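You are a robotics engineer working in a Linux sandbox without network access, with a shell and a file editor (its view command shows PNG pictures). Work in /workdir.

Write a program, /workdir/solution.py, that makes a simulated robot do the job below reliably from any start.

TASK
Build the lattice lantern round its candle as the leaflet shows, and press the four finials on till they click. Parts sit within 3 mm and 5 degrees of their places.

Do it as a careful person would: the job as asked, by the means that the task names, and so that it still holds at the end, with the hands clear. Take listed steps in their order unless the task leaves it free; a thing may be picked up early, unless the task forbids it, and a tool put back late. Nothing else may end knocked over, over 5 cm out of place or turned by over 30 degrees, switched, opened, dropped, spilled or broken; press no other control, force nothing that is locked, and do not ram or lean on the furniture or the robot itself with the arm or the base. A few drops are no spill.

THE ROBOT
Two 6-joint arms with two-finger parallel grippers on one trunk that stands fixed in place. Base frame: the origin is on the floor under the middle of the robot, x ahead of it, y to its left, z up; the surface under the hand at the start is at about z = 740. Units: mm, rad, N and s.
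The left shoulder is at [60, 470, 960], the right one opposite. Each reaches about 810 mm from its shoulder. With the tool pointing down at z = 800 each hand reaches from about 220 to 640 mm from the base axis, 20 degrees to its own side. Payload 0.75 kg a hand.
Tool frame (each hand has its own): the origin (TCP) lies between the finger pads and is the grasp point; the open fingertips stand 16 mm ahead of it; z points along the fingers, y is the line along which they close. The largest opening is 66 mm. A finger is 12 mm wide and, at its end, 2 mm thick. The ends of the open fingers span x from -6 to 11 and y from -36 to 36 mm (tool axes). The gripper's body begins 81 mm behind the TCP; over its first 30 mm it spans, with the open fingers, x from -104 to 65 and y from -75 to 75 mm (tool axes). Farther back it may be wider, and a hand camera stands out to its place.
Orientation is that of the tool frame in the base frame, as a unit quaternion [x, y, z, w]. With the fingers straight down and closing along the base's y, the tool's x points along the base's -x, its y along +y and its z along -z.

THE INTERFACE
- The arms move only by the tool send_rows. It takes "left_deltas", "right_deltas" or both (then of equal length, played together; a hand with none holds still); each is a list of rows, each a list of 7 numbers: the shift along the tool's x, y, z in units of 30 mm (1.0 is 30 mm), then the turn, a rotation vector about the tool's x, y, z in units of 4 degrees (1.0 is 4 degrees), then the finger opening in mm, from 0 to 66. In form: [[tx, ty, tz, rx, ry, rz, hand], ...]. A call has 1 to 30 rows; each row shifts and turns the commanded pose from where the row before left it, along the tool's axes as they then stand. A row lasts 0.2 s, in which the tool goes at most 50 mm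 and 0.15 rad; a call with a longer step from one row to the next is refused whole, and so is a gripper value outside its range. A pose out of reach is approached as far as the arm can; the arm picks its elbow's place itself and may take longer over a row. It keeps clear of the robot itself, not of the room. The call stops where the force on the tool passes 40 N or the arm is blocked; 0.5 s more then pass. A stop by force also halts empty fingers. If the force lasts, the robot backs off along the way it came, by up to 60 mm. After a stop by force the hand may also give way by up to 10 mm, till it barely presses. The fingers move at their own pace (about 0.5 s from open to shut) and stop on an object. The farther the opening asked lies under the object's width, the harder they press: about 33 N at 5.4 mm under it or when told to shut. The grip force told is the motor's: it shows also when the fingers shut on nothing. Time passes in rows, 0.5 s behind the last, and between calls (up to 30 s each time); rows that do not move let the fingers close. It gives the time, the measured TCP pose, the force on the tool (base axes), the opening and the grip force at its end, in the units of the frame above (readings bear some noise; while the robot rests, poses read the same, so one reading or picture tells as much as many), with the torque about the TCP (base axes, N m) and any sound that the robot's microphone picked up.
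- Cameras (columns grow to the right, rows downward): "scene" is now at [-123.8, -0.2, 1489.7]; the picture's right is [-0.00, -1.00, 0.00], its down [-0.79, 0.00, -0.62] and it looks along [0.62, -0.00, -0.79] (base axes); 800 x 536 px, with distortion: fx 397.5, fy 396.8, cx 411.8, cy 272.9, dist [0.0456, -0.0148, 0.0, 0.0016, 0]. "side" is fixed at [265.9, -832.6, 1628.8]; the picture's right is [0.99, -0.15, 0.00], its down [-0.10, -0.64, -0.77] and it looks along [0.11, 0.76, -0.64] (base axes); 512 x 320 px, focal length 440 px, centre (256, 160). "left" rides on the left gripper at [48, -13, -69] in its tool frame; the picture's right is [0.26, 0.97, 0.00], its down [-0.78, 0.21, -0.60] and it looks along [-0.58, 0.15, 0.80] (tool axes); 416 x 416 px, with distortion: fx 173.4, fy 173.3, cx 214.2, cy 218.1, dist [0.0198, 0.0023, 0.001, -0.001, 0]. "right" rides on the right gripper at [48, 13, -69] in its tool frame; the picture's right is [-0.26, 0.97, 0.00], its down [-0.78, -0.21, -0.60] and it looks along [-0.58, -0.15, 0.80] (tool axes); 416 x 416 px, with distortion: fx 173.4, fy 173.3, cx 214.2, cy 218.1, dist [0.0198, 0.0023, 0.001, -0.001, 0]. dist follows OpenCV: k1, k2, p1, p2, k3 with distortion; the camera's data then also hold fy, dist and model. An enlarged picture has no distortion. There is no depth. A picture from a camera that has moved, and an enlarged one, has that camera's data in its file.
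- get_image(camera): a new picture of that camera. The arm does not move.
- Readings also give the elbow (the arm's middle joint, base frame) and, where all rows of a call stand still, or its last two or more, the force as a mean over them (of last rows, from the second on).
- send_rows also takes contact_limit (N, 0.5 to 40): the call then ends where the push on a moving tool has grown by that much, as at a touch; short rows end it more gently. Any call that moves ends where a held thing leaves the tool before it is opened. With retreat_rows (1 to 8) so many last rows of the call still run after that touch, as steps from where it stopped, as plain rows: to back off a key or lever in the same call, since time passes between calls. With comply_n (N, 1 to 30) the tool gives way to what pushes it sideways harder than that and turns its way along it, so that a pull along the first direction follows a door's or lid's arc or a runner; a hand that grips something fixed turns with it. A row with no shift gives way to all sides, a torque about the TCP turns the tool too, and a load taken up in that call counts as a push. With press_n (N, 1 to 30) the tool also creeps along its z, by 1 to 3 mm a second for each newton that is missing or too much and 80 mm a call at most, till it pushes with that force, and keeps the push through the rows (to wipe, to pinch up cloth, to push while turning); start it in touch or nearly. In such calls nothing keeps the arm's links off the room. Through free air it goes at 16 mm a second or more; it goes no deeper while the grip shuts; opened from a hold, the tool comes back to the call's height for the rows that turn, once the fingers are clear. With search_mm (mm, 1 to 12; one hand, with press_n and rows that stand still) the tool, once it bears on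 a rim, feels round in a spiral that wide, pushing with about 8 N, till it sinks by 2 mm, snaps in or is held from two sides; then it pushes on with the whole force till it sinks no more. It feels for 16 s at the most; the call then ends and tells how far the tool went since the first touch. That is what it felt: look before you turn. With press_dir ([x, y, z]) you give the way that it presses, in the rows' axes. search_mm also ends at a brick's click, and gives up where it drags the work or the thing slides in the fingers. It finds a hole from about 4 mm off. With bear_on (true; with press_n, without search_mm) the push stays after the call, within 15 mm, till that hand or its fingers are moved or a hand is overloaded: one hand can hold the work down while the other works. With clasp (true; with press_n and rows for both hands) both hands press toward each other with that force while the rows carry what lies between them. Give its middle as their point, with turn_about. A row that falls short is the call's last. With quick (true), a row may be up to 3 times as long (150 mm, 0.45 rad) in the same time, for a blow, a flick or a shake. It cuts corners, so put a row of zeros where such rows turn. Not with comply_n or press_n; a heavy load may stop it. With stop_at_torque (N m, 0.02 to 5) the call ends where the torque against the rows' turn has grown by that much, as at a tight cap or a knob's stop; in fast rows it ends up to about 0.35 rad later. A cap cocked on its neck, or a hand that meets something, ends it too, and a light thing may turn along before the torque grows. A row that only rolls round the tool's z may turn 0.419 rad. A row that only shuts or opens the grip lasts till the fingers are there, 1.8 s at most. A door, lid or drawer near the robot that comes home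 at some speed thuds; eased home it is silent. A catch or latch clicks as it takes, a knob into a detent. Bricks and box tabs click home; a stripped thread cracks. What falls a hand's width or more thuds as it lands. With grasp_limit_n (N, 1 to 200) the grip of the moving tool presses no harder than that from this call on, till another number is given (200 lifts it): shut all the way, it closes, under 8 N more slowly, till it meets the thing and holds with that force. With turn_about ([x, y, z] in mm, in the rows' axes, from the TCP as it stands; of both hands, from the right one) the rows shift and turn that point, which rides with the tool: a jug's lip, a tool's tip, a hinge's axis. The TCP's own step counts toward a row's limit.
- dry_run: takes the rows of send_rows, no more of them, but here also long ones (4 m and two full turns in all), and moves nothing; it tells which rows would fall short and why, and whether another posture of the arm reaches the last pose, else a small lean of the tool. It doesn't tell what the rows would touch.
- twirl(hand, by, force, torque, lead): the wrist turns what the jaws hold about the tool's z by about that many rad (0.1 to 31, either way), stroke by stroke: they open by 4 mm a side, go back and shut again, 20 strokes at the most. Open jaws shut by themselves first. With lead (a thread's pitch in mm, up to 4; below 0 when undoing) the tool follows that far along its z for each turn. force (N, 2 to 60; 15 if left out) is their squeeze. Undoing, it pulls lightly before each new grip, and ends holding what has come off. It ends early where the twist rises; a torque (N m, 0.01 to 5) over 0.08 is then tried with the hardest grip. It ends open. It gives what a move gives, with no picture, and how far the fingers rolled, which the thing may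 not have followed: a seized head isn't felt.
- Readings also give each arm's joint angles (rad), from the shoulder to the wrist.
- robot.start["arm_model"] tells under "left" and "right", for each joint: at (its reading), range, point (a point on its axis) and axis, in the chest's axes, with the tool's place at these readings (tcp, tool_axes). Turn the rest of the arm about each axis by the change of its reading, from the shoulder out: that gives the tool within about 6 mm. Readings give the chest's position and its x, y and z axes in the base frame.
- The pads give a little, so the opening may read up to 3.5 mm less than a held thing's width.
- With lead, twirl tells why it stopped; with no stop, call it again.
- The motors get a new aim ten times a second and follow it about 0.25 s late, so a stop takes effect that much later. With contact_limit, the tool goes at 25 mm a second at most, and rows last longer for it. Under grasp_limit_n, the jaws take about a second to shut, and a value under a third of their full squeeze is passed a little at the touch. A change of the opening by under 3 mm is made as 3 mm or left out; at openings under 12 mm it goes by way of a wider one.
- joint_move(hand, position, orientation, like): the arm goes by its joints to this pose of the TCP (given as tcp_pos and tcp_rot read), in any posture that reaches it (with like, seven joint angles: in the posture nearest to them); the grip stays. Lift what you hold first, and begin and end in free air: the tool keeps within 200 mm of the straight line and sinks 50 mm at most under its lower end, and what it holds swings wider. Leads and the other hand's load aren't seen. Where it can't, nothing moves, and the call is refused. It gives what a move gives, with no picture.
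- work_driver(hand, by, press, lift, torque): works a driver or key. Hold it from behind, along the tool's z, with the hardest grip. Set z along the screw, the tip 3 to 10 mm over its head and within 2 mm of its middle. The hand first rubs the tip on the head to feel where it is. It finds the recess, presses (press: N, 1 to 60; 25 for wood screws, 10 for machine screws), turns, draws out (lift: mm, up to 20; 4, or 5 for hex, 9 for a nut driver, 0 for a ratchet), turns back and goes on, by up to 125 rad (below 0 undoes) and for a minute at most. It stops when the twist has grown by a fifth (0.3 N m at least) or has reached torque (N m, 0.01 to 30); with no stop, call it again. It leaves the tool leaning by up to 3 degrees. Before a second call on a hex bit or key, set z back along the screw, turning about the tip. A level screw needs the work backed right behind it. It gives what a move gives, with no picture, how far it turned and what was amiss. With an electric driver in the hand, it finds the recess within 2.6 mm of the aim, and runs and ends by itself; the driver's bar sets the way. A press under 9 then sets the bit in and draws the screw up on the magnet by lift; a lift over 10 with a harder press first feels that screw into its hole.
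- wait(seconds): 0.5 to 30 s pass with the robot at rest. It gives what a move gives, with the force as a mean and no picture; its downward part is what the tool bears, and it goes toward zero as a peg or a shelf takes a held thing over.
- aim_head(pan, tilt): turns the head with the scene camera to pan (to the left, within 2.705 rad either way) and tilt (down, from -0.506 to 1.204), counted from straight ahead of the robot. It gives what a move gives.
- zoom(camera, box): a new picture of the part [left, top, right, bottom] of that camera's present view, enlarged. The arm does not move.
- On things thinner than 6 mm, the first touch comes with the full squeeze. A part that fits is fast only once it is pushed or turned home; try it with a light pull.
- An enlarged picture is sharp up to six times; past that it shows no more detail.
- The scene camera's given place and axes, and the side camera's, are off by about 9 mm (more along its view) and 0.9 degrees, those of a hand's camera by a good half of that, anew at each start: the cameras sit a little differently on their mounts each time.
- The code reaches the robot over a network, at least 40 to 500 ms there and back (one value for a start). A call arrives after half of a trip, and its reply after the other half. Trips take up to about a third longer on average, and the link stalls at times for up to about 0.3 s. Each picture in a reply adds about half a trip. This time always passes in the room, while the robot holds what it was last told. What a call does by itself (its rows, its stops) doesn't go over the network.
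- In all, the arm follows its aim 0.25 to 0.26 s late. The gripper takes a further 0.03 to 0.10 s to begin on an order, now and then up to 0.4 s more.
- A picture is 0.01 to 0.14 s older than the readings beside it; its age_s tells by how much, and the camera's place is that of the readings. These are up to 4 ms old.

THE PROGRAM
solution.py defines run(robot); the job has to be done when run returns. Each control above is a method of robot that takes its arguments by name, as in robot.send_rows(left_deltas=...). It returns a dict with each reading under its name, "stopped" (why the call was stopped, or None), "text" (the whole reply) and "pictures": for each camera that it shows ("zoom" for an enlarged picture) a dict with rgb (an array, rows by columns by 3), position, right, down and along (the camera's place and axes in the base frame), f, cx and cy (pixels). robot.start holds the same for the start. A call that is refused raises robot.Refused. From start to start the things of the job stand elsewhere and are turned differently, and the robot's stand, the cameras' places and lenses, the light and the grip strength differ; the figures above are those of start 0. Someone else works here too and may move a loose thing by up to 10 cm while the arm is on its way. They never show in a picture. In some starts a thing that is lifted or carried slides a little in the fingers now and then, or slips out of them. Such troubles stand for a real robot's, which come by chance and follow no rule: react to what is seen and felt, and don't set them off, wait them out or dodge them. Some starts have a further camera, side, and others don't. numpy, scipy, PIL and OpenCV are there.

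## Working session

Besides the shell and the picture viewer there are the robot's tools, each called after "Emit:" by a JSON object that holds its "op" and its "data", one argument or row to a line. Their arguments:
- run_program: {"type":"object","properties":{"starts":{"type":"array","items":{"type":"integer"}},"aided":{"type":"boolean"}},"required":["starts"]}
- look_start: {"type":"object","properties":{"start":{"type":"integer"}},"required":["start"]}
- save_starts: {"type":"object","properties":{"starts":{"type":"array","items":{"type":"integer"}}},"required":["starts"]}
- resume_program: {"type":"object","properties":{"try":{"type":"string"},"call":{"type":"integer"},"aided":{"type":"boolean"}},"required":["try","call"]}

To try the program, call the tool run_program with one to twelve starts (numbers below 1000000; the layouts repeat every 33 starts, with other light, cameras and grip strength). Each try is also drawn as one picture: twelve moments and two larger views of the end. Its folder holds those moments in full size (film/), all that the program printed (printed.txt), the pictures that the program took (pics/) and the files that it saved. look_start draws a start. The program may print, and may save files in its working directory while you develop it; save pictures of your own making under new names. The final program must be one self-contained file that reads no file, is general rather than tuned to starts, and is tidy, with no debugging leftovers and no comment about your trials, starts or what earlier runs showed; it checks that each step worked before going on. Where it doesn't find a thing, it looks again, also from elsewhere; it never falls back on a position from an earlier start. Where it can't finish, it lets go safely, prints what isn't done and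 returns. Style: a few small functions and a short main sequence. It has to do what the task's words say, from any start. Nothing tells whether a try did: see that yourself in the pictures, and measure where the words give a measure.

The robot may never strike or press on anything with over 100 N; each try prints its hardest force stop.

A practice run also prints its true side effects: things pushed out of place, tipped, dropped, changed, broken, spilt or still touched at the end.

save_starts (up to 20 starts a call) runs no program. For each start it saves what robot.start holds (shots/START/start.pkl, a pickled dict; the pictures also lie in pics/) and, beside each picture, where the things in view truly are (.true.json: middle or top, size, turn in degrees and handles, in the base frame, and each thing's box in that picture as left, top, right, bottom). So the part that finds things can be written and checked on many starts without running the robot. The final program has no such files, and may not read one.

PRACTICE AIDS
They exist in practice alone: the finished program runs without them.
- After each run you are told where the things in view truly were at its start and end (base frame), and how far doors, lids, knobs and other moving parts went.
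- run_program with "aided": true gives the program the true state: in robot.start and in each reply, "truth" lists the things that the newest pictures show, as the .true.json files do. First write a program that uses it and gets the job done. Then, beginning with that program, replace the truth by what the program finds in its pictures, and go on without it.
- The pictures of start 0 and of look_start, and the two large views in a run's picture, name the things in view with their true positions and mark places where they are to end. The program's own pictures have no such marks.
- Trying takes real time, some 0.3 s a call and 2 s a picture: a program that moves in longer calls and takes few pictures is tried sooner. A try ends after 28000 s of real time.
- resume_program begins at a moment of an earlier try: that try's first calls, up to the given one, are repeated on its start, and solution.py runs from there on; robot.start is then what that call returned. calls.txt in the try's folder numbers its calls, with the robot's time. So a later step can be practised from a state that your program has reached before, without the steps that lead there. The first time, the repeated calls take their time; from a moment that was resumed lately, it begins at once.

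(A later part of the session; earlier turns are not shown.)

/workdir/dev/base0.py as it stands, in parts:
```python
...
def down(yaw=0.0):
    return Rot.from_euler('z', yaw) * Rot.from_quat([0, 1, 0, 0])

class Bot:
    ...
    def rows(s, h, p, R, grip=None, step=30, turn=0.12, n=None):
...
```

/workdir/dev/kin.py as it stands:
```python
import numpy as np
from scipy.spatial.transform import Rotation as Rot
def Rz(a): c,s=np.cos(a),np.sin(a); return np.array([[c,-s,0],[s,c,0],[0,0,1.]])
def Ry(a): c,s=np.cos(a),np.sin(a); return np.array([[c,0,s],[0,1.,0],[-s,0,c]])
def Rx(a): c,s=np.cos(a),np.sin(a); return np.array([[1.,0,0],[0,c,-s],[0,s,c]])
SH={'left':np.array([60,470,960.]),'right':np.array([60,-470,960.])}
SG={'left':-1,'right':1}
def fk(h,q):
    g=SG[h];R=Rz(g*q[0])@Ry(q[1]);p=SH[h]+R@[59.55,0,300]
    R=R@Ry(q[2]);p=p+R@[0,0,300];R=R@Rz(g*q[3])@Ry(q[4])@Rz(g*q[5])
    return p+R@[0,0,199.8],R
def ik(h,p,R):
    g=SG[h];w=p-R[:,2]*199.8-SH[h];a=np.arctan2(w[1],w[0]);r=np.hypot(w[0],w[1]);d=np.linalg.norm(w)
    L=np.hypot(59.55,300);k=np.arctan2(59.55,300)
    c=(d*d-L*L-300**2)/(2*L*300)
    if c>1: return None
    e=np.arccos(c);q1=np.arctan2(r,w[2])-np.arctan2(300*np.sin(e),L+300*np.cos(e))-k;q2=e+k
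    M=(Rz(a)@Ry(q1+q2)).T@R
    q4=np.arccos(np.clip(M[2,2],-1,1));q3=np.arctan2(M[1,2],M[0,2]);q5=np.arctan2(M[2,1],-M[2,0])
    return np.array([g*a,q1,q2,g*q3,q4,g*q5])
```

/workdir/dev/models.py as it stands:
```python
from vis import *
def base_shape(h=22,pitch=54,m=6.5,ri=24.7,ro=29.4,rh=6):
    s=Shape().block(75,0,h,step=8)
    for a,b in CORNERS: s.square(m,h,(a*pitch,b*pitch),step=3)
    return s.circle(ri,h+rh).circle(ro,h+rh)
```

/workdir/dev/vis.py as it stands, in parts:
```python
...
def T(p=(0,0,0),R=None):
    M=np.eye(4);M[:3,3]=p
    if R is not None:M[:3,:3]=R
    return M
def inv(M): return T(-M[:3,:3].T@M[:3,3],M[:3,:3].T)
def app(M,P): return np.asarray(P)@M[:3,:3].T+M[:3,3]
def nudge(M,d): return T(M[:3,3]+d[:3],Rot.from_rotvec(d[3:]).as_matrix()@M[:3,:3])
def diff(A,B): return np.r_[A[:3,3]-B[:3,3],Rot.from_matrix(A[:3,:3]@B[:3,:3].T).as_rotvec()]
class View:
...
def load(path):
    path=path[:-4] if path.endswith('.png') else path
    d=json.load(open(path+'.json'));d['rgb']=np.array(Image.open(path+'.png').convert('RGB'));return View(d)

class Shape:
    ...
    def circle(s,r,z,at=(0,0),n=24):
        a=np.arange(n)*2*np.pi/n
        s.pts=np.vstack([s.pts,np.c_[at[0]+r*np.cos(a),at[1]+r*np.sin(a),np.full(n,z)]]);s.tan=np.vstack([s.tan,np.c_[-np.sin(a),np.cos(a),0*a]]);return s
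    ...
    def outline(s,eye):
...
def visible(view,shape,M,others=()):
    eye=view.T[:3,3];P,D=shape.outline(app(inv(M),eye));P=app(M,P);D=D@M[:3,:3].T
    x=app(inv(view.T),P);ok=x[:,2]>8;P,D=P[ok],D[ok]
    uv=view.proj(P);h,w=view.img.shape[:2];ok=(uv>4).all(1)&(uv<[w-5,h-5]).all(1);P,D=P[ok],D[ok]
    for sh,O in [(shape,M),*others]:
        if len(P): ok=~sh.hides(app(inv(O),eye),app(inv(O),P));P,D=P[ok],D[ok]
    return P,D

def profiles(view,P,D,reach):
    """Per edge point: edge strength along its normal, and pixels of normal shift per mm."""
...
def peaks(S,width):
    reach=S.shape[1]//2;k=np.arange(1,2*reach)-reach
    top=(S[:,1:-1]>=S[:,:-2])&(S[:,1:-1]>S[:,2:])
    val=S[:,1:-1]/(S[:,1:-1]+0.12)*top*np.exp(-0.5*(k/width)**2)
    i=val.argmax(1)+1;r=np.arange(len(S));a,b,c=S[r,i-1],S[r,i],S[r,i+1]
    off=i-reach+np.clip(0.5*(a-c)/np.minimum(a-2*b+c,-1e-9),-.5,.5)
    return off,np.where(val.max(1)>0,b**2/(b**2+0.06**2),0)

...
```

View /tmp/a.png

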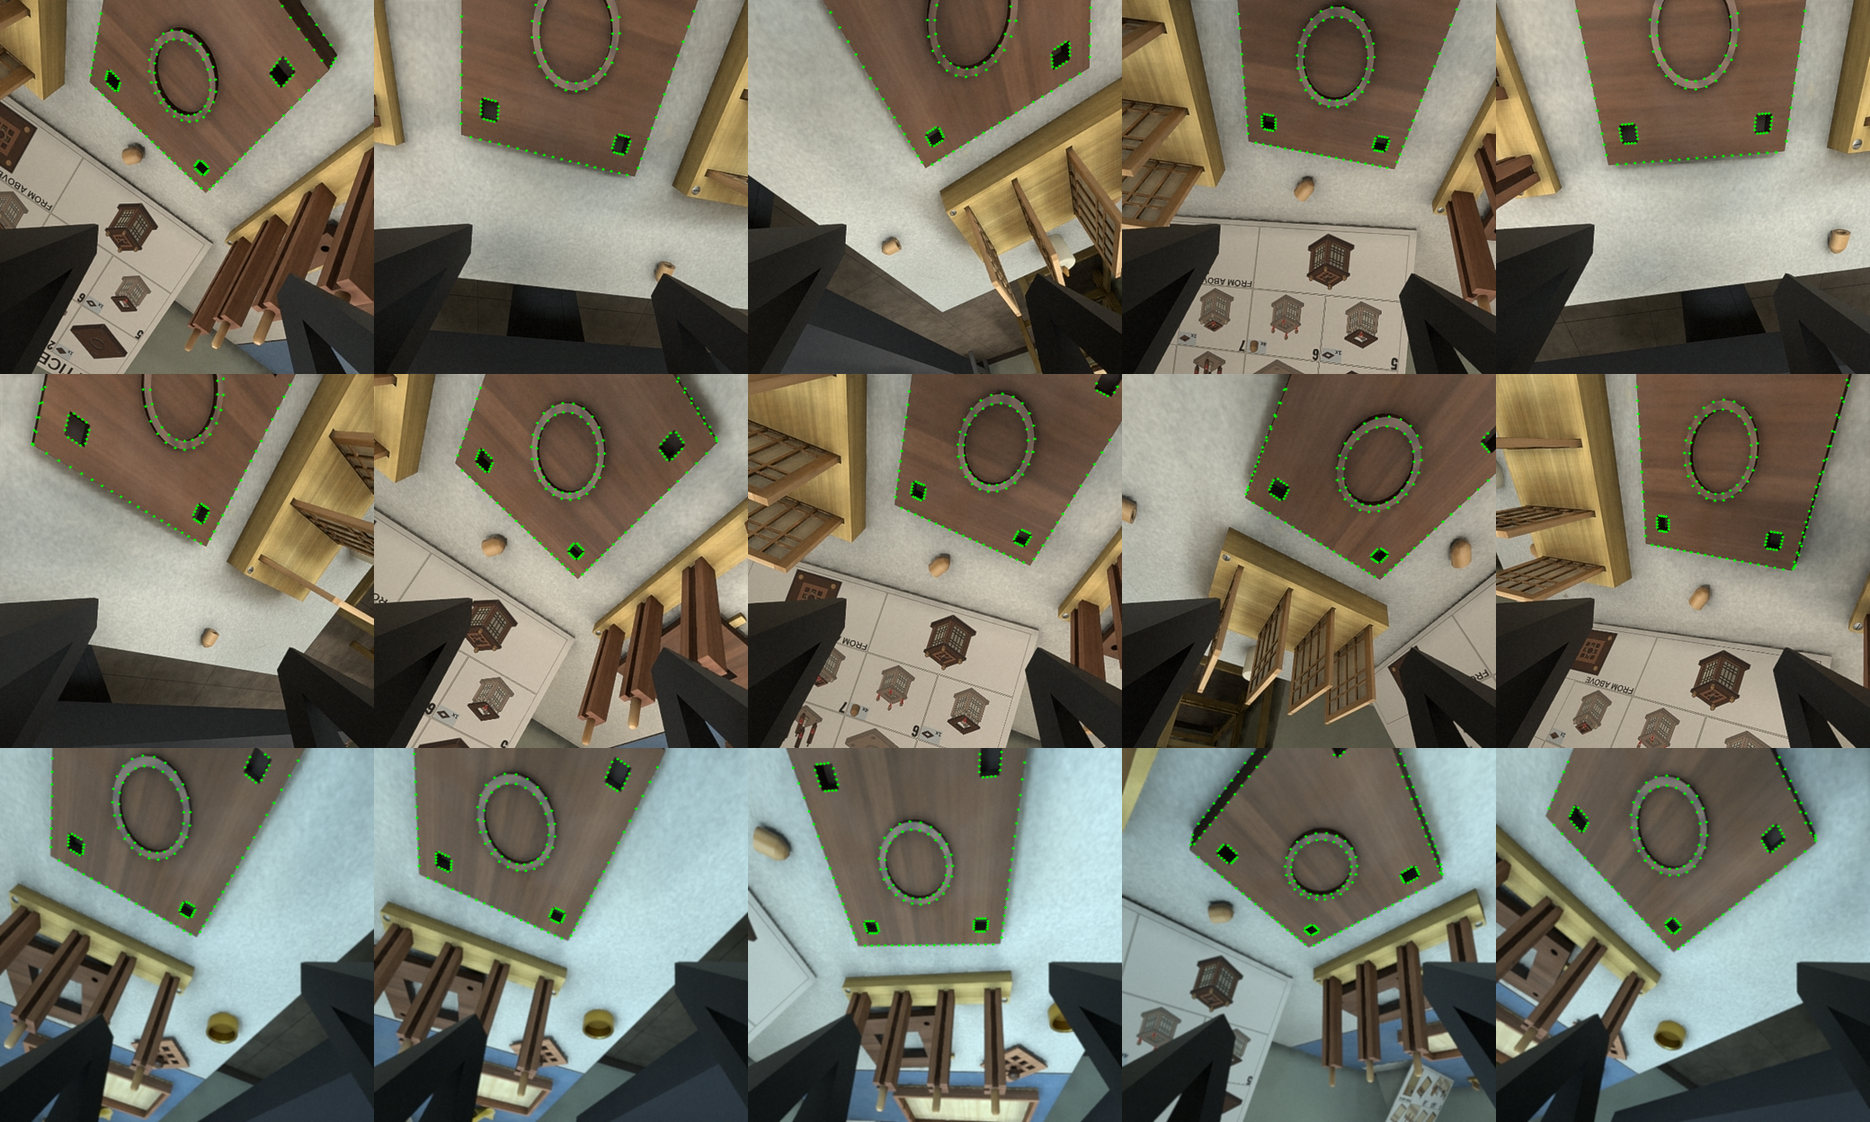

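```bash
cd /workdir; cat > dev/dims.py <<'E'
from vis import *
def fit_dims(maker,params,items,sigma=(5,5,5,2,2,2),iters=6,prior=2.0,verbose=True):
    """items: list of [views, pose, others]; every item has its own pose."""
    names=list(params);x=np.array([params[k] for k in names],float);x0=x.copy()
    sg=np.array(sigma,float)*[1,1,1,np.pi/180,np.pi/180,np.pi/180];M0=[it[1] for it in items]
    for width in [3,2]+[1.3]*(iters-2):
        sh=maker(**dict(zip(names,x)));alt=[maker(**dict(zip(names,x+1e-4*e))) for e in np.eye(len(x))]
        n=len(x)+6*len(items);H=np.zeros((n,n));g=np.zeros(n);H[:len(x),:len(x)]=np.eye(len(x))/prior**2;g[:len(x)]=(x0-x)/prior**2;rr=[]
        for k,it in enumerate(items):
            M=it[1];sl=np.r_[np.arange(len(x)),len(x)+6*k+np.arange(6)]
            H[sl[-6:],sl[-6:]]+=sg**-2.;g[sl[-6:]]-=diff(M,M0[k])/sg**2
            for v in it[0]:
                eye=app(inv(M),v.T[:3,3]);P0,_=sh.outline(eye);P,D=visible(v,sh,M,it[2] if len(it)>2 else ())
                if not len(P): continue
                idx=np.linalg.norm(app(M,P0)[None]-P[:,None],axis=2).argmin(1)
                S,G,_,_=profiles(v,P,D,8);r,w=peaks(S,width+1);w=w/(1+(r/width)**2)**2
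                cols=[]
                for a in alt:
                    P1=a.outline(eye)[0]
                    cols.append((((P1-P0)[idx]@M[:3,:3].T)*G).sum(1)*1e4 if len(P1)==len(P0) else np.zeros(len(P)))
                J=np.c_[np.array(cols).T,G,np.cross(P-M[:3,3],G)]
                H[np.ix_(sl,sl)]+=J.T@(J*w[:,None]);g[sl]+=J.T@(w*r);rr.append((np.sum(w*r*r),np.sum(w),len(w)))
        d=np.linalg.solve(H,g);x=x+d[:len(x)]
        for k,it in enumerate(items): it[1]=nudge(it[1],d[len(x)+6*k:len(x)+6*k+6])
    sd=np.sqrt(np.diag(np.linalg.inv(H)));a=np.sum(rr,0)
    if verbose: print(' '.join(f'{k}={v:.2f}({s:.2f})' for k,v,s in zip(names,x,sd)),'rms',np.sqrt(a[0]/a[1]).round(2),'q',(a[1]/a[2]).round(2))
    return dict(zip(names,x))
E
cat > /tmp/c2.py <<'E'
import sys;sys.path.insert(0,'/workdir/dev')
from models import *;from dims import *
import pickle
from scipy.optimize import least_squares
np.set_printoptions(precision=2,suppress=True,linewidth=200)
log=pickle.load(open('/workdir/runs/006_start12/log.pkl','rb'));cal=pickle.load(open('/tmp/cal12.pkl','rb'))
B=T([457,47,740],Rz(np.radians(87)));items=[]
for (h,p,R,r,z),c in zip(log,cal):
    v=View(z);items.append([[v],v.T@inv(c[3])@B])
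fit_dims(base_shape,dict(h=22,pitch=54,m=6.5,ri=24.7,ro=29.4,rh=6),items,sigma=(20,20,20,10,10,10))
for hand in ('left','right'):
    D=[]
    for it,c in zip(items,cal):
        if c[0]!=hand: continue
        v=it[0][0];camB=inv(it[1])@v.T;tool=c[1];q=ik(hand,tool[:3,3],tool[:3,:3]);D.append((q,c[2],camB))
    X=D[0][1]
    print(hand,'mount',X[:3,3],X[:3,:3].T.round(4).tolist())
    def grav(q):
        e=np.eye(6)*1e-5
        def U(q):
            p,R=fk(hand,q);w=p-R[:,2]*200;g=SG[hand];el=SH[hand]+Rz(g*q[0])@Ry(q[1])@[59.55,0,300]
            return 9.81e-3*(0.8*(p+R@[-10,0,-120])[2]+0.9*(w[2]+el[2])/2+0.8*el[2]*.7)
        return np.array([-(U(q+d)-U(q))/1e-5 for d in e])
    for mode in (0,1,2):
        def res(x):
            out=[]
            for q,_,camB in D:
                t=grav(q);dq=x[:6]*.01
                if mode>0: dq=dq+x[18:24]*t*.01
                if mode>1: dq=dq+x[24:30]*np.tanh(t/0.05)*.01
                p,R=fk(hand,q+dq);cam=T(p,R)@X@nudge(np.eye(4),x[6:12]*[1,1,1,.01,.01,.01])
                d=diff(cam@inv(camB),nudge(B,x[12:18]*[1,1,1,.01,.01,.01]));out.append(d*[1,1,1,200,200,200])
            return np.r_[np.ravel(out),x[:6]/10,x[6:9]/10,x[9:12]/3,x[12:18]/[1,1,.1,.1,.1,2],x[18:]/5]
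        s=least_squares(res,np.zeros(30));e=s.fun[:6*len(D)].reshape(-1,6)*[1,1,1,.286,.286,.286]
        print(mode,'rms',e.std(0),'off',s.x[:6],'mount',s.x[6:12],'B',s.x[12:18],'\n    k',s.x[18:24],'play',s.x[24:])
E
python3 /tmp/c2.py
```

```text
h=21.54(0.37) pitch=54.08(0.02) m=6.14(0.02) ri=24.43(0.02) ro=29.05(0.02) rh=6.10(0.08) rms 0.19 q 0.89
left mount [ 47.62 -12.71 -68.46] [[0.2546, 0.967, -0.0027], [-0.7757, 0.2026, -0.5977], [-0.5775, 0.1543, 0.8017]]
0 rms [0.38 0.48 0.38 0.11 0.12 0.09] off [-1.68 -1.41  1.52  6.37 -3.39  0.38] mount [-1.69  1.64  1.74  0.76 -0.2  -0.1 ] B [ 2.63 -2.86  0.01  0.16  0.03  0.77] 
    k [0. 0. 0. 0. 0. 0.] play [0. 0. 0. 0. 0. 0.]
1 rms [0.39 0.53 0.29 0.14 0.13 0.1 ] off [-1.71 -3.31  1.93  6.4  -3.61  0.3 ] mount [-1.7   0.86  2.68  0.65 -0.24 -0.11] B [ 1.78 -1.95  0.01  0.14  0.02  0.73] 
    k [-0.    0.14  0.13  0.77  0.32 -1.08] play [0. 0. 0. 0. 0. 0.]
2 rms [0.35 0.46 0.27 0.14 0.13 0.1 ] off [-1.72 -2.74  1.98  6.39 -3.59  0.34] mount [-1.65  0.46  3.04  0.65 -0.22 -0.11] B [ 1.65 -1.81  0.01  0.14  0.03  0.79] 
    k [0.   0.13 0.   1.35 1.42 0.02] play [ 0.   -0.69  0.49 -0.1  -0.17 -0.35]
right mount [ 48.06  13.21 -69.35] [[-0.2568, 0.9665, 0.0011], [-0.7742, -0.2051, -0.5987], [-0.5784, -0.1546, 0.8009]]
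0 rms [0.28 0.2  0.34 0.12 0.12 0.07] off [-2.83 -0.46  0.02  7.22  2.1  -0.21] mount [-5.55  3.14  4.68  0.34  0.24  0.47] B [ 0.19  0.31 -0.   -0.02 -0.01 -0.77] 
    k [0. 0. 0. 0. 0. 0.] play [0. 0. 0. 0. 0. 0.]
1 rms [0.27 0.2  0.31 0.12 0.11 0.08] off [-2.83 -0.65  0.53  7.23  2.11 -0.23] mount [-5.54  3.22  4.53  0.37  0.24  0.46] B [ 0.18  0.29  0.   -0.02 -0.   -0.76] 
    k [-0.    0.03 -0.14 -0.17 -0.14 -0.19] play [0. 0. 0. 0. 0. 0.]
2 rms [0.25 0.21 0.32 0.12 0.11 0.07] off [-2.83 -0.51  0.18  7.23  2.38 -0.23] mount [-5.54  3.19  4.54  0.38  0.25  0.47] B [ 0.17  0.28  0.   -0.03 -0.   -0.76] 
    k [ 0.    0.03 -0.06  0.02 -0.05  0.13] play [-0.   -0.13  0.05 -0.05 -0.28 -0.04]
```

```bash
cd /workdir; cat dev/kin.py dev/base0.py > solution.py; cat >> solution.py <<'E'
def jgo(b,h,q1,n=None,tail=0):
    p0,R0=b.cmd[h];q0=ik(h,p0,R0.as_matrix())
    if n is None: n=int(np.ceil(np.max(np.abs(q1-q0)/np.array([.04,.04,.05,.06,.06,.1]))))
    n=max(n,1);rows=[]
    for i in range(1,n+1):
        pp,RR=fk(h,q0+(q1-q0)*i/n);rows+=b.rows(h,pp,Rot.from_matrix(RR),None,step=45,turn=.14)
    rows+=[[0,0,0,0,0,0,b.grip[h]]]*tail
    for i in range(0,len(rows),30): r=b.r.send_rows(**{h+'_deltas':rows[i:i+30]})
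    return r
def run(robot):
    b=Bot(robot); log=[];h='left'
    q=ik(h,np.array([330,120,980.]),Rz(-1.2)@Ry(np.pi-0.5))
    def go(q,tag,**kw):
        r=jgo(b,h,q,**kw);log.append((tag,r['t'],q.copy(),ik(h,np.array(r[h+'_tcp_pos']),Rot.from_quat(r[h+'_tcp_rot']).as_matrix()),r[h+'_force']))
    go(q,'go')
    sg=np.array([1,1,-1,1,1,1.])
    for d in [1.5]*25+[-1.5]*40+[1.5]*40+[0]*5+[-5]*14+[5]*14+[0]*5+[-20,0,0,20,0,0]*3+[-50,0,0,50,0,0]*3:
        q=q+sg*d*1e-3;go(q,d)
    pickle.dump(log,open('log.pkl','wb'))
E
```

```text
(no output)
```

Emit:
{"op": "run_program", "data": {
  "starts": [3],
  "aided": true
}}

```text
start 3: the program ran to its end; ended at 199 s after 180 calls; force stops 0; side effects: none; picture: runs/007_start3/film.png
truly, at the start (base frame, mm): lantern base middle [589.0, -38.0, 754.0], turned 168.0 degrees; brass candle socket middle [369.0, 0.0, 751.0], turned -40.0 degrees; battery candle middle [356.0, 165.0, 774.0], turned -112.0 degrees; grooved post middle [441.0, 95.0, 830.0], turned -90.0 degrees; grooved post middle [497.0, 95.0, 830.0], turned -90.0 degrees; grooved post middle [553.0, 95.0, 830.0], turned -90.0 degrees; grooved post middle [609.0, 95.0, 830.0], turned -90.0 degrees; lattice pane middle [444.0, -230.0, 810.0], turned -90.0 degrees; lattice pane middle [498.0, -230.0, 810.0], turned -90.0 degrees; lattice pane middle [552.0, -230.0, 810.0], turned -90.0 degrees; lattice pane middle [606.0, -230.0, 810.0], turned -90.0 degrees; crown frame middle [512.0, 290.0, 752.0], turned 177.0 degrees; lattice grille middle [363.0, 281.0, 757.0], turned 44.0 degrees; finial middle [537.0, -343.0, 749.0], turned -138.0 degrees; finial middle [609.0, -306.0, 749.0], turned 76.0 degrees; finial middle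 [386.0, -235.0, 749.0], turned -89.0 degrees
truly, at the end (base frame, mm): lantern base middle [589.0, -38.0, 754.0], turned 168.0 degrees; brass candle socket middle [369.0, 0.0, 751.0], turned -40.0 degrees; battery candle middle [356.0, 165.0, 774.0], turned -112.0 degrees; grooved post middle [441.0, 95.0, 830.0], turned -90.0 degrees; grooved post middle [497.0, 95.0, 830.0], turned -90.0 degrees; grooved post middle [553.0, 95.0, 830.0], turned -90.0 degrees; grooved post middle [609.0, 95.0, 830.0], turned -90.0 degrees; lattice pane middle [444.0, -230.0, 810.0], turned -90.0 degrees; lattice pane middle [498.0, -230.0, 810.0], turned -90.0 degrees; lattice pane middle [552.0, -230.0, 810.0], turned -90.0 degrees; lattice pane middle [606.0, -230.0, 810.0], turned -90.0 degrees; crown frame middle [512.0, 290.0, 752.0], turned 177.0 degrees; lattice grille middle [363.0, 281.0, 757.0], turned 44.0 degrees; finial middle [537.0, -343.0, 749.0], turned -138.0 degrees; finial middle [609.0, -306.0, 749.0], turned 76.0 degrees; finial middle [386.0, -235.0, 749.0], turned -89.0 degrees
```

```bash
cd /workdir; R=$(ls -d runs/* | tail -1); python3 -c "import matplotlib" ; cat > dev/plot.py <<'E'
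import numpy as np, cv2
def plot(series,out,w=900,h=200,cols=2):
    ims=[]
    for name,ys in series:
        im=np.full((h,w,3),255,np.uint8);lo=min(np.min(y) for y in ys);hi=max(np.max(y) for y in ys)+1e-9
        for y,c in zip(ys,[(200,0,0),(0,0,220),(0,150,0),(0,0,0)]):
            P=np.c_[40+np.arange(len(y))/(len(y)-1)*(w-50),h-10-(np.array(y)-lo)/(hi-lo)*(h-20)].astype(np.int32)
            cv2.polylines(im,[P],False,c,1,cv2.LINE_AA)
            for p in P: cv2.circle(im,tuple(int(a) for a in p),1,c,-1)
        cv2.putText(im,f'{hi:.1f} {name}',(0,12),0,.45,(0,0,0));cv2.putText(im,f'{lo:.1f}',(0,h-4),0,.45,(0,0,0));ims.append(im)
    while len(ims)%cols: ims.append(ims[0]*0)
    cv2.imwrite(out,np.vstack([np.hstack(ims[i:i+cols]) for i in range(0,len(ims),cols)]))
E
python3 - <<E
import sys;sys.path.insert(0,'dev')
from plot import *;import pickle
log=pickle.load(open('$R/log.pkl','rb'))
C=np.array([l[2] for l in log])*1e3;M=np.array([l[3] for l in log])*1e3;print(C[0])
plot([x for j in range(6) for x in ((f'q{j}',[C[:,j]-C[0,j],M[:,j]-C[0,j]]),('err',[M[:,j]-C[:,j]]))],'/tmp/a.png')
E
```

```text
[ 836.62370894   32.51197225 1887.20361472  248.51995873  765.33891774
 -503.0909101 ]Traceback (most recent call last):
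  File "<string>", line 1, in <module>
    import matplotlib
ModuleNotFoundError: No module named 'matplotlib'
```

View /tmp/a.png

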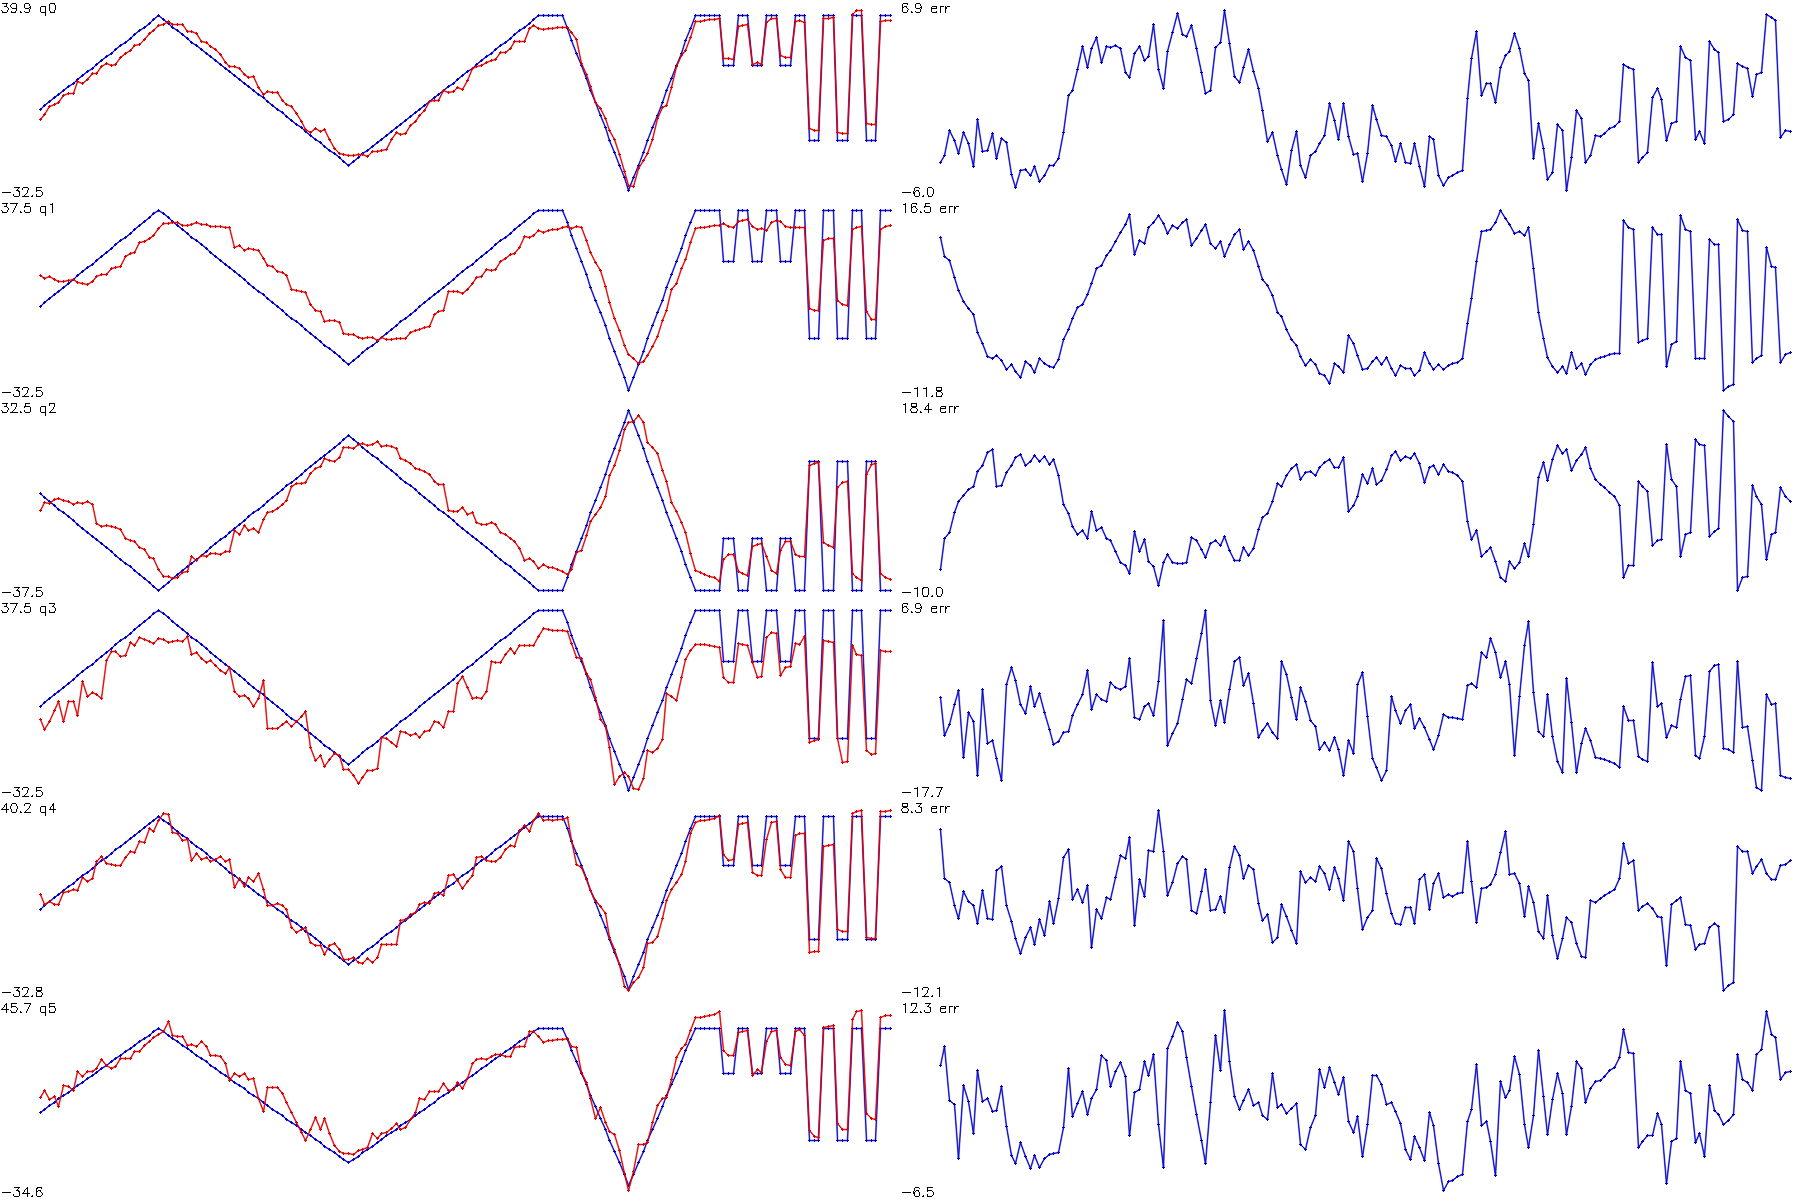

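```bash
cd /workdir; python3 - <<'E'
s=open('solution.py').read()
i=s.index("    for d in [1.5]*25")
s=s[:i]+'''    for d,n in [(0.02,1)]*20+[(0.1,1)]*20+[(0.3,1)]*20+[(0.6,1)]*20+[(1.5,15)]*15+[(1.5,5)]*15+[(0,5)]*8:
        q=q+sg*d*1e-3;go(q,d,n=n)
    for i in range(15):
        q=q+sg*1.5e-3;go(q,d,n=1,tail=4)
    pickle.dump(log,open('log.pkl','wb'))
'''
open('solution.py','w').write(s)
E
```

```text
(no output)
```

Emit:
{"op": "run_program", "data": {
  "starts": [3],
  "aided": true
}}

```text
start 3: the program ran to its end; ended at 220 s after 134 calls; force stops 0; side effects: none; picture: runs/008_start3/film.png
truly, at the start (base frame, mm): lantern base middle [589.0, -38.0, 754.0], turned 168.0 degrees; brass candle socket middle [369.0, 0.0, 751.0], turned -40.0 degrees; battery candle middle [356.0, 165.0, 774.0], turned -112.0 degrees; grooved post middle [441.0, 95.0, 830.0], turned -90.0 degrees; grooved post middle [497.0, 95.0, 830.0], turned -90.0 degrees; grooved post middle [553.0, 95.0, 830.0], turned -90.0 degrees; grooved post middle [609.0, 95.0, 830.0], turned -90.0 degrees; lattice pane middle [444.0, -230.0, 810.0], turned -90.0 degrees; lattice pane middle [498.0, -230.0, 810.0], turned -90.0 degrees; lattice pane middle [552.0, -230.0, 810.0], turned -90.0 degrees; lattice pane middle [606.0, -230.0, 810.0], turned -90.0 degrees; crown frame middle [512.0, 290.0, 752.0], turned 177.0 degrees; lattice grille middle [363.0, 281.0, 757.0], turned 44.0 degrees; finial middle [537.0, -343.0, 749.0], turned -138.0 degrees; finial middle [609.0, -306.0, 749.0], turned 76.0 degrees; finial middle [386.0, -235.0, 749.0], turned -89.0 degrees
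truly, at the end (base frame, mm): lantern base middle [589.0, -38.0, 754.0], turned 168.0 degrees; brass candle socket middle [369.0, 0.0, 751.0], turned -40.0 degrees; battery candle middle [356.0, 165.0, 774.0], turned -112.0 degrees; grooved post middle [441.0, 95.0, 830.0], turned -90.0 degrees; grooved post middle [497.0, 95.0, 830.0], turned -90.0 degrees; grooved post middle [553.0, 95.0, 830.0], turned -90.0 degrees; grooved post middle [609.0, 95.0, 830.0], turned -90.0 degrees; lattice pane middle [444.0, -230.0, 810.0], turned -90.0 degrees; lattice pane middle [498.0, -230.0, 810.0], turned -90.0 degrees; lattice pane middle [552.0, -230.0, 810.0], turned -90.0 degrees; lattice pane middle [606.0, -230.0, 810.0], turned -90.0 degrees; crown frame middle [512.0, 290.0, 752.0], turned 177.0 degrees; lattice grille middle [363.0, 281.0, 757.0], turned 44.0 degrees; finial middle [537.0, -343.0, 749.0], turned -138.0 degrees; finial middle [609.0, -306.0, 749.0], turned 76.0 degrees; finial middle [386.0, -235.0, 749.0], turned -89.0 degrees
```

```bash
cd /workdir; R=$(ls -d runs/* | tail -1); python3 - <<E
import sys;sys.path.insert(0,'dev')
from plot import *;import pickle
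log=pickle.load(open('$R/log.pkl','rb'))
C=np.array([l[2] for l in log])*1e3;M=np.array([l[3] for l in log])*1e3;print(C[0])
plot([('err%d'%j,[M[:,j]-C[:,j]]) for j in range(6)],'/tmp/a.png',w=700,h=160)
E
```

```text
[ 836.62370894   32.51197225 1887.20361472  248.51995873  765.33891774
 -503.0909101 ]
```

View /tmp/a.png

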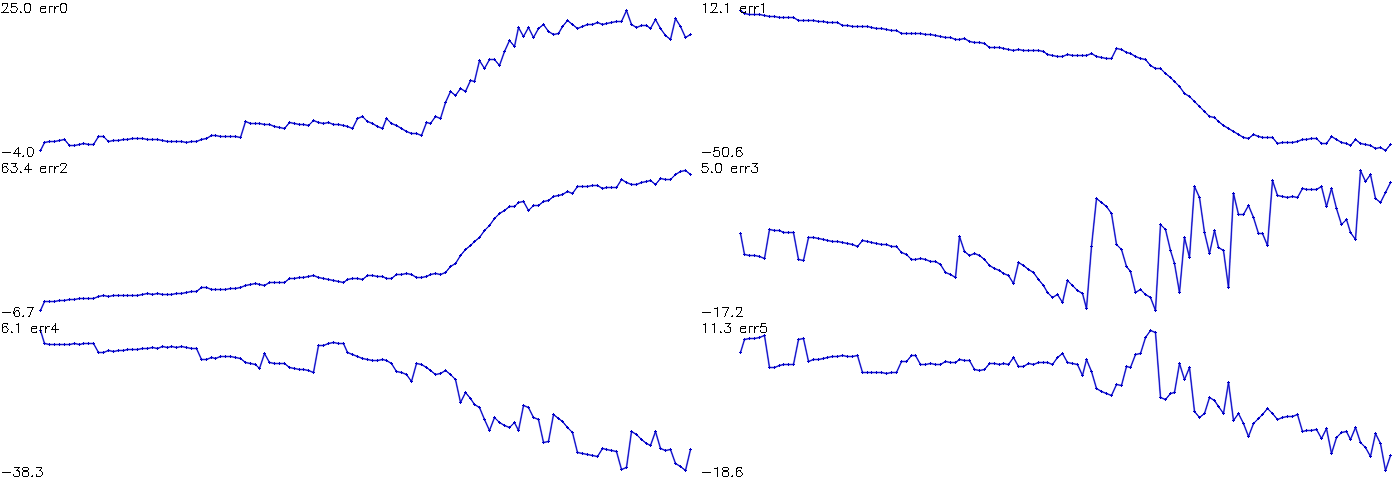

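```bash
cd /workdir; R=$(ls -d runs/* | tail -1); python3 - <<E
import sys;sys.path.insert(0,'dev')
from vis import *;import pickle
np.set_printoptions(precision=1,suppress=True,linewidth=200)
log=pickle.load(open('$R/log.pkl','rb'))
c0=T(*fk('left',log[0][2]))
for i in list(range(0,len(log),5)):
    l=log[i];c=T(*fk('left',l[2]));m=T(*fk('left',l[3]))
    print(i,l[0],l[1],diff(c,c0)*[1,1,1,1e3,1e3,1e3],diff(m,c)*[1,1,1,1e3,1e3,1e3],l[4])
log=pickle.load(open('runs/006_start12/log.pkl','rb'))
for h,p,R,r,z in log[:8]:
    q=np.delete(r[h+'_joint angles'],2);A=T(*fk(h,q));B=T(r[h+'_tcp_pos'],Rot.from_quat(r[h+'_tcp_rot']).as_matrix());v=View(z)
    print(diff(B,A)*[1,1,1,1e3,1e3,1e3],(inv(A)@v.T)[:3,3],(inv(A)@v.T)[:3,2]*1e3,(inv(B)@v.T)[:3,3],(inv(B)@v.T)[:3,2]*1e3)
E
```

```text
0 go 3.4 [0. 0. 0. 0. 0. 0.] [ 2.4  0.7 -3.5 10.1  7.3  6.6] [2.5, -2.5, -0.2]
5 0.02 8.8 [-0.  -0.  -0.  -0.   0.2 -0. ] [ 1.7  1.  -3.9 10.6  4.4  7.3] [1.3, -0.7, -0.5]
10 0.02 14.1 [-0.1 -0.1 -0.  -0.   0.4 -0. ] [ 1.5  1.1 -3.7  9.1  4.6  4.2] [1.8, -0.6, -0.7]
15 0.02 19.4 [-0.1 -0.1 -0.  -0.   0.6 -0. ] [ 1.3  1.  -3.5  8.   2.9  4.5] [1.3, -1.8, 0.4]
20 0.02 24.8 [-0.2 -0.2 -0.  -0.1  0.7 -0. ] [ 1.2  1.1 -3.2  8.1  2.7  4.5] [0.1, -1.0, -1.3]
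25 0.1 30.1 [-0.3 -0.4 -0.1 -0.1  1.7 -0. ] [ 1.   1.4 -2.7  8.3  1.   1.8] [0.0, -0.6, 0.1]
30 0.1 35.5 [-0.5 -0.7 -0.2 -0.2  2.6 -0. ] [ 1.   1.8 -2.5  8.3  0.1  1.8] [0.5, -1.6, -0.3]
35 0.1 41.0 [-0.7 -0.9 -0.2 -0.3  3.5 -0. ] [ 0.9  1.6 -2.2  6.9 -2.1  3.7] [1.0, -1.2, -0.6]
40 0.1 46.3 [-0.9 -1.2 -0.3 -0.3  4.5 -0. ] [ 0.9  1.9 -2.   7.4 -3.3  2.1] [1.2, 0.2, -0.1]
45 0.3 51.8 [-1.5 -1.9 -0.5 -0.5  7.2 -0.1] [-0.3  0.8 -1.5  2.4 -2.6  2.5] [1.4, -0.9, 1.2]
50 0.3 57.2 [-2.1 -2.6 -0.7 -0.7 10.  -0.1] [ 0.   1.8 -1.2  5.4 -5.5 -0.1] [0.5, 0.5, -0.6]
55 0.3 62.7 [-2.7 -3.3 -0.8 -0.9 12.8 -0.1] [-0.2  2.3 -1.1  5.6 -8.3 -0. ] [0.3, -0.3, 0.2]
60 0.3 68.2 [-3.3 -4.  -1.  -1.1 15.6 -0.1] [-1.2  2.7 -0.8  9.2 -3.5 -2.1] [-0.2, 1.9, -0.2]
65 0.6 73.6 [-4.5 -5.5 -1.4 -1.4 21.2 -0.2] [-0.9  2.6  0.3  6.8 -9.6 -2.2] [-1.9, 1.7, -0.2]
70 0.6 79.0 [-5.7 -6.9 -1.7 -1.7 26.7 -0.2] [ -0.2   3.2  -0.2   7.7 -10.8  -3.1] [-1.9, 1.5, -1.4]
75 0.6 84.6 [-6.9 -8.3 -2.1 -2.  32.3 -0.3] [-0.9  1.8  0.6 -3.  -5.9 -0.1] [-0.6, 1.3, 0.7]
80 0.6 90.0 [-8.1 -9.7 -2.5 -2.3 37.9 -0.4] [-0.6  2.3 -0.5  4.4 -8.8 -0.7] [-1.3, 1.5, 0.1]
85 1.5 109.5 [-11.2 -13.3  -3.4  -2.9  51.8  -0.6] [ -2.7   2.4   0.5   4.2 -12.7  -1.3] [1.8, -0.9, -0.1]
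90 1.5 128.9 [-14.3 -16.8  -4.2  -3.3  65.8  -0.8] [ -6.8   2.3  -0.1   1.3 -16.5 -11.1] [0.1, -0.1, 0.1]
95 1.5 148.2 [-17.5 -20.3  -5.1  -3.6  79.7  -1.1] [ -9.9   3.4   0.7  -5.5 -17.1 -17.2] [1.6, -1.6, -0.9]
100 1.5 157.6 [-20.7 -23.8  -6.   -3.7  93.7  -1.4] [-11.8   4.    3.2  -3.  -21.1 -20.8] [-1.7, 2.1, -0.4]
105 1.5 167.0 [-23.9 -27.2  -6.9  -3.7 107.7  -1.7] [-13.3   4.6   2.5  -6.9 -15.5 -22.4] [-2.1, 1.4, -1.1]
110 1.5 176.4 [-27.3 -30.6  -7.8  -3.5 121.6  -2.1] [-13.2   3.8   3.6 -16.4 -20.  -18.2] [0.2, -0.2, 0.1]
115 0 185.8 [-27.3 -30.6  -7.8  -3.5 121.6  -2.1] [-13.6   3.4   3.1 -15.4 -19.1 -21.3] [0.0, 0.2, 0.2]
120 0 195.2 [-28.6 -32.   -8.1  -3.4 127.2  -2.3] [-14.2   3.1   3.  -16.9 -23.9 -23. ] [-1.4, 1.4, 0.3]
125 0 204.6 [-32.  -35.4  -9.   -3.  141.1  -2.7] [-13.4   5.4   2.6 -10.1 -23.5 -24.5] [-2.0, 2.1, 0.7]
130 0 213.9 [-35.4 -38.7  -9.8  -2.4 155.1  -3.2] [-14.4   4.6   2.7 -15.7 -21.5 -21.5] [-0.7, 1.3, 0.8]
[-0.1 -0.2 -0.1 -0.7 -0.5 -0.3] [ 47.9 -12.8 -68.5] [-577.6  153.7  801.7] [ 47.6 -12.7 -68.5] [-577.5  154.3  801.7]
[-0.1  0.1 -0.8  1.6  2.1  0.9] [ 48.4 -12.9 -68. ] [-577.9  151.1  802. ] [ 48.4 -12.8 -68.8] [-576.2  151.8  803.1]
[ 0.3  0.1 -0.3 -0.5  2.6  2.4] [ 49.  -12.8 -68.6] [-576.   152.8  803.1] [ 48.6 -12.8 -68.9] [-575.3  151.3  803.9]
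[ 0.  -0.2 -0.3 -0.7 -0.   0.6] [ 47.6 -12.7 -68.2] [-576.1  155.2  802.5] [ 47.5 -12.4 -68.5] [-576.1  155.1  802.5]
[ 0.3 -0.   0.3 -1.6 -1.7  2. ] [ 48.5 -13.1 -69.1] [-577.   153.3  802.2] [ 48.4 -12.9 -68.7] [-579.1  151.5  801.1]
[-0.  -0.1 -0.2  1.1  0.5 -2.1] [ 48.  -12.8 -68.4] [-577.2  150.4  802.6] [ 47.9 -13.  -68.6] [-576.1  152.3  803.1]
[-0.4  0.1 -0.1  0.3  1.3  2.4] [ 47.9 -12.6 -68.5] [-577.1  155.5  801.7] [ 47.6 -12.7 -68.5] [-578.   153.   801.5]
[-0.3 -0.6 -0.6 -1.4 -0.2 -0.4] [ 48.  -13.1 -68.1] [-577.1  154.1  802. ] [ 47.4 -12.7 -68.6] [-577.   155.2  801.9]
```

```bash
cd /workdir; cat dev/kin.py dev/base0.py > solution.py; cat >> solution.py <<'E'
def run(robot):
    b=Bot(robot)
    for h,y in (('left',560),('right',-560)):
        p=b.cmd[h][0].copy();p[2]=max(p[2],1010);b.go(h,p,down());b.go(h,[240,y,1080],down())
    robot.aim_head(pan=0,tilt=0.9)
    c=robot.get_image(camera='scene')['pictures']['scene']
    def shot(x0,x1,y0,y1,z1=800):
        P=np.array([[x,y,z] for x in (x0,x1) for y in (y0,y1) for z in (740,z1)],float)-c['position']
        u=np.c_[P@c['right'],P@c['down']]/(P@c['along'])[:,None]*c['f']+[c['cx'],c['cy']]
        robot.zoom(camera='scene',box=[int(v) for v in (*u.min(0),*u.max(0))])
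    shot(250,740,-480,530)
    for y in (-480,-150,180):
        shot(260,500,y,y+350);shot(470,720,y,y+350,880)
E
```

```text
(no output)
```

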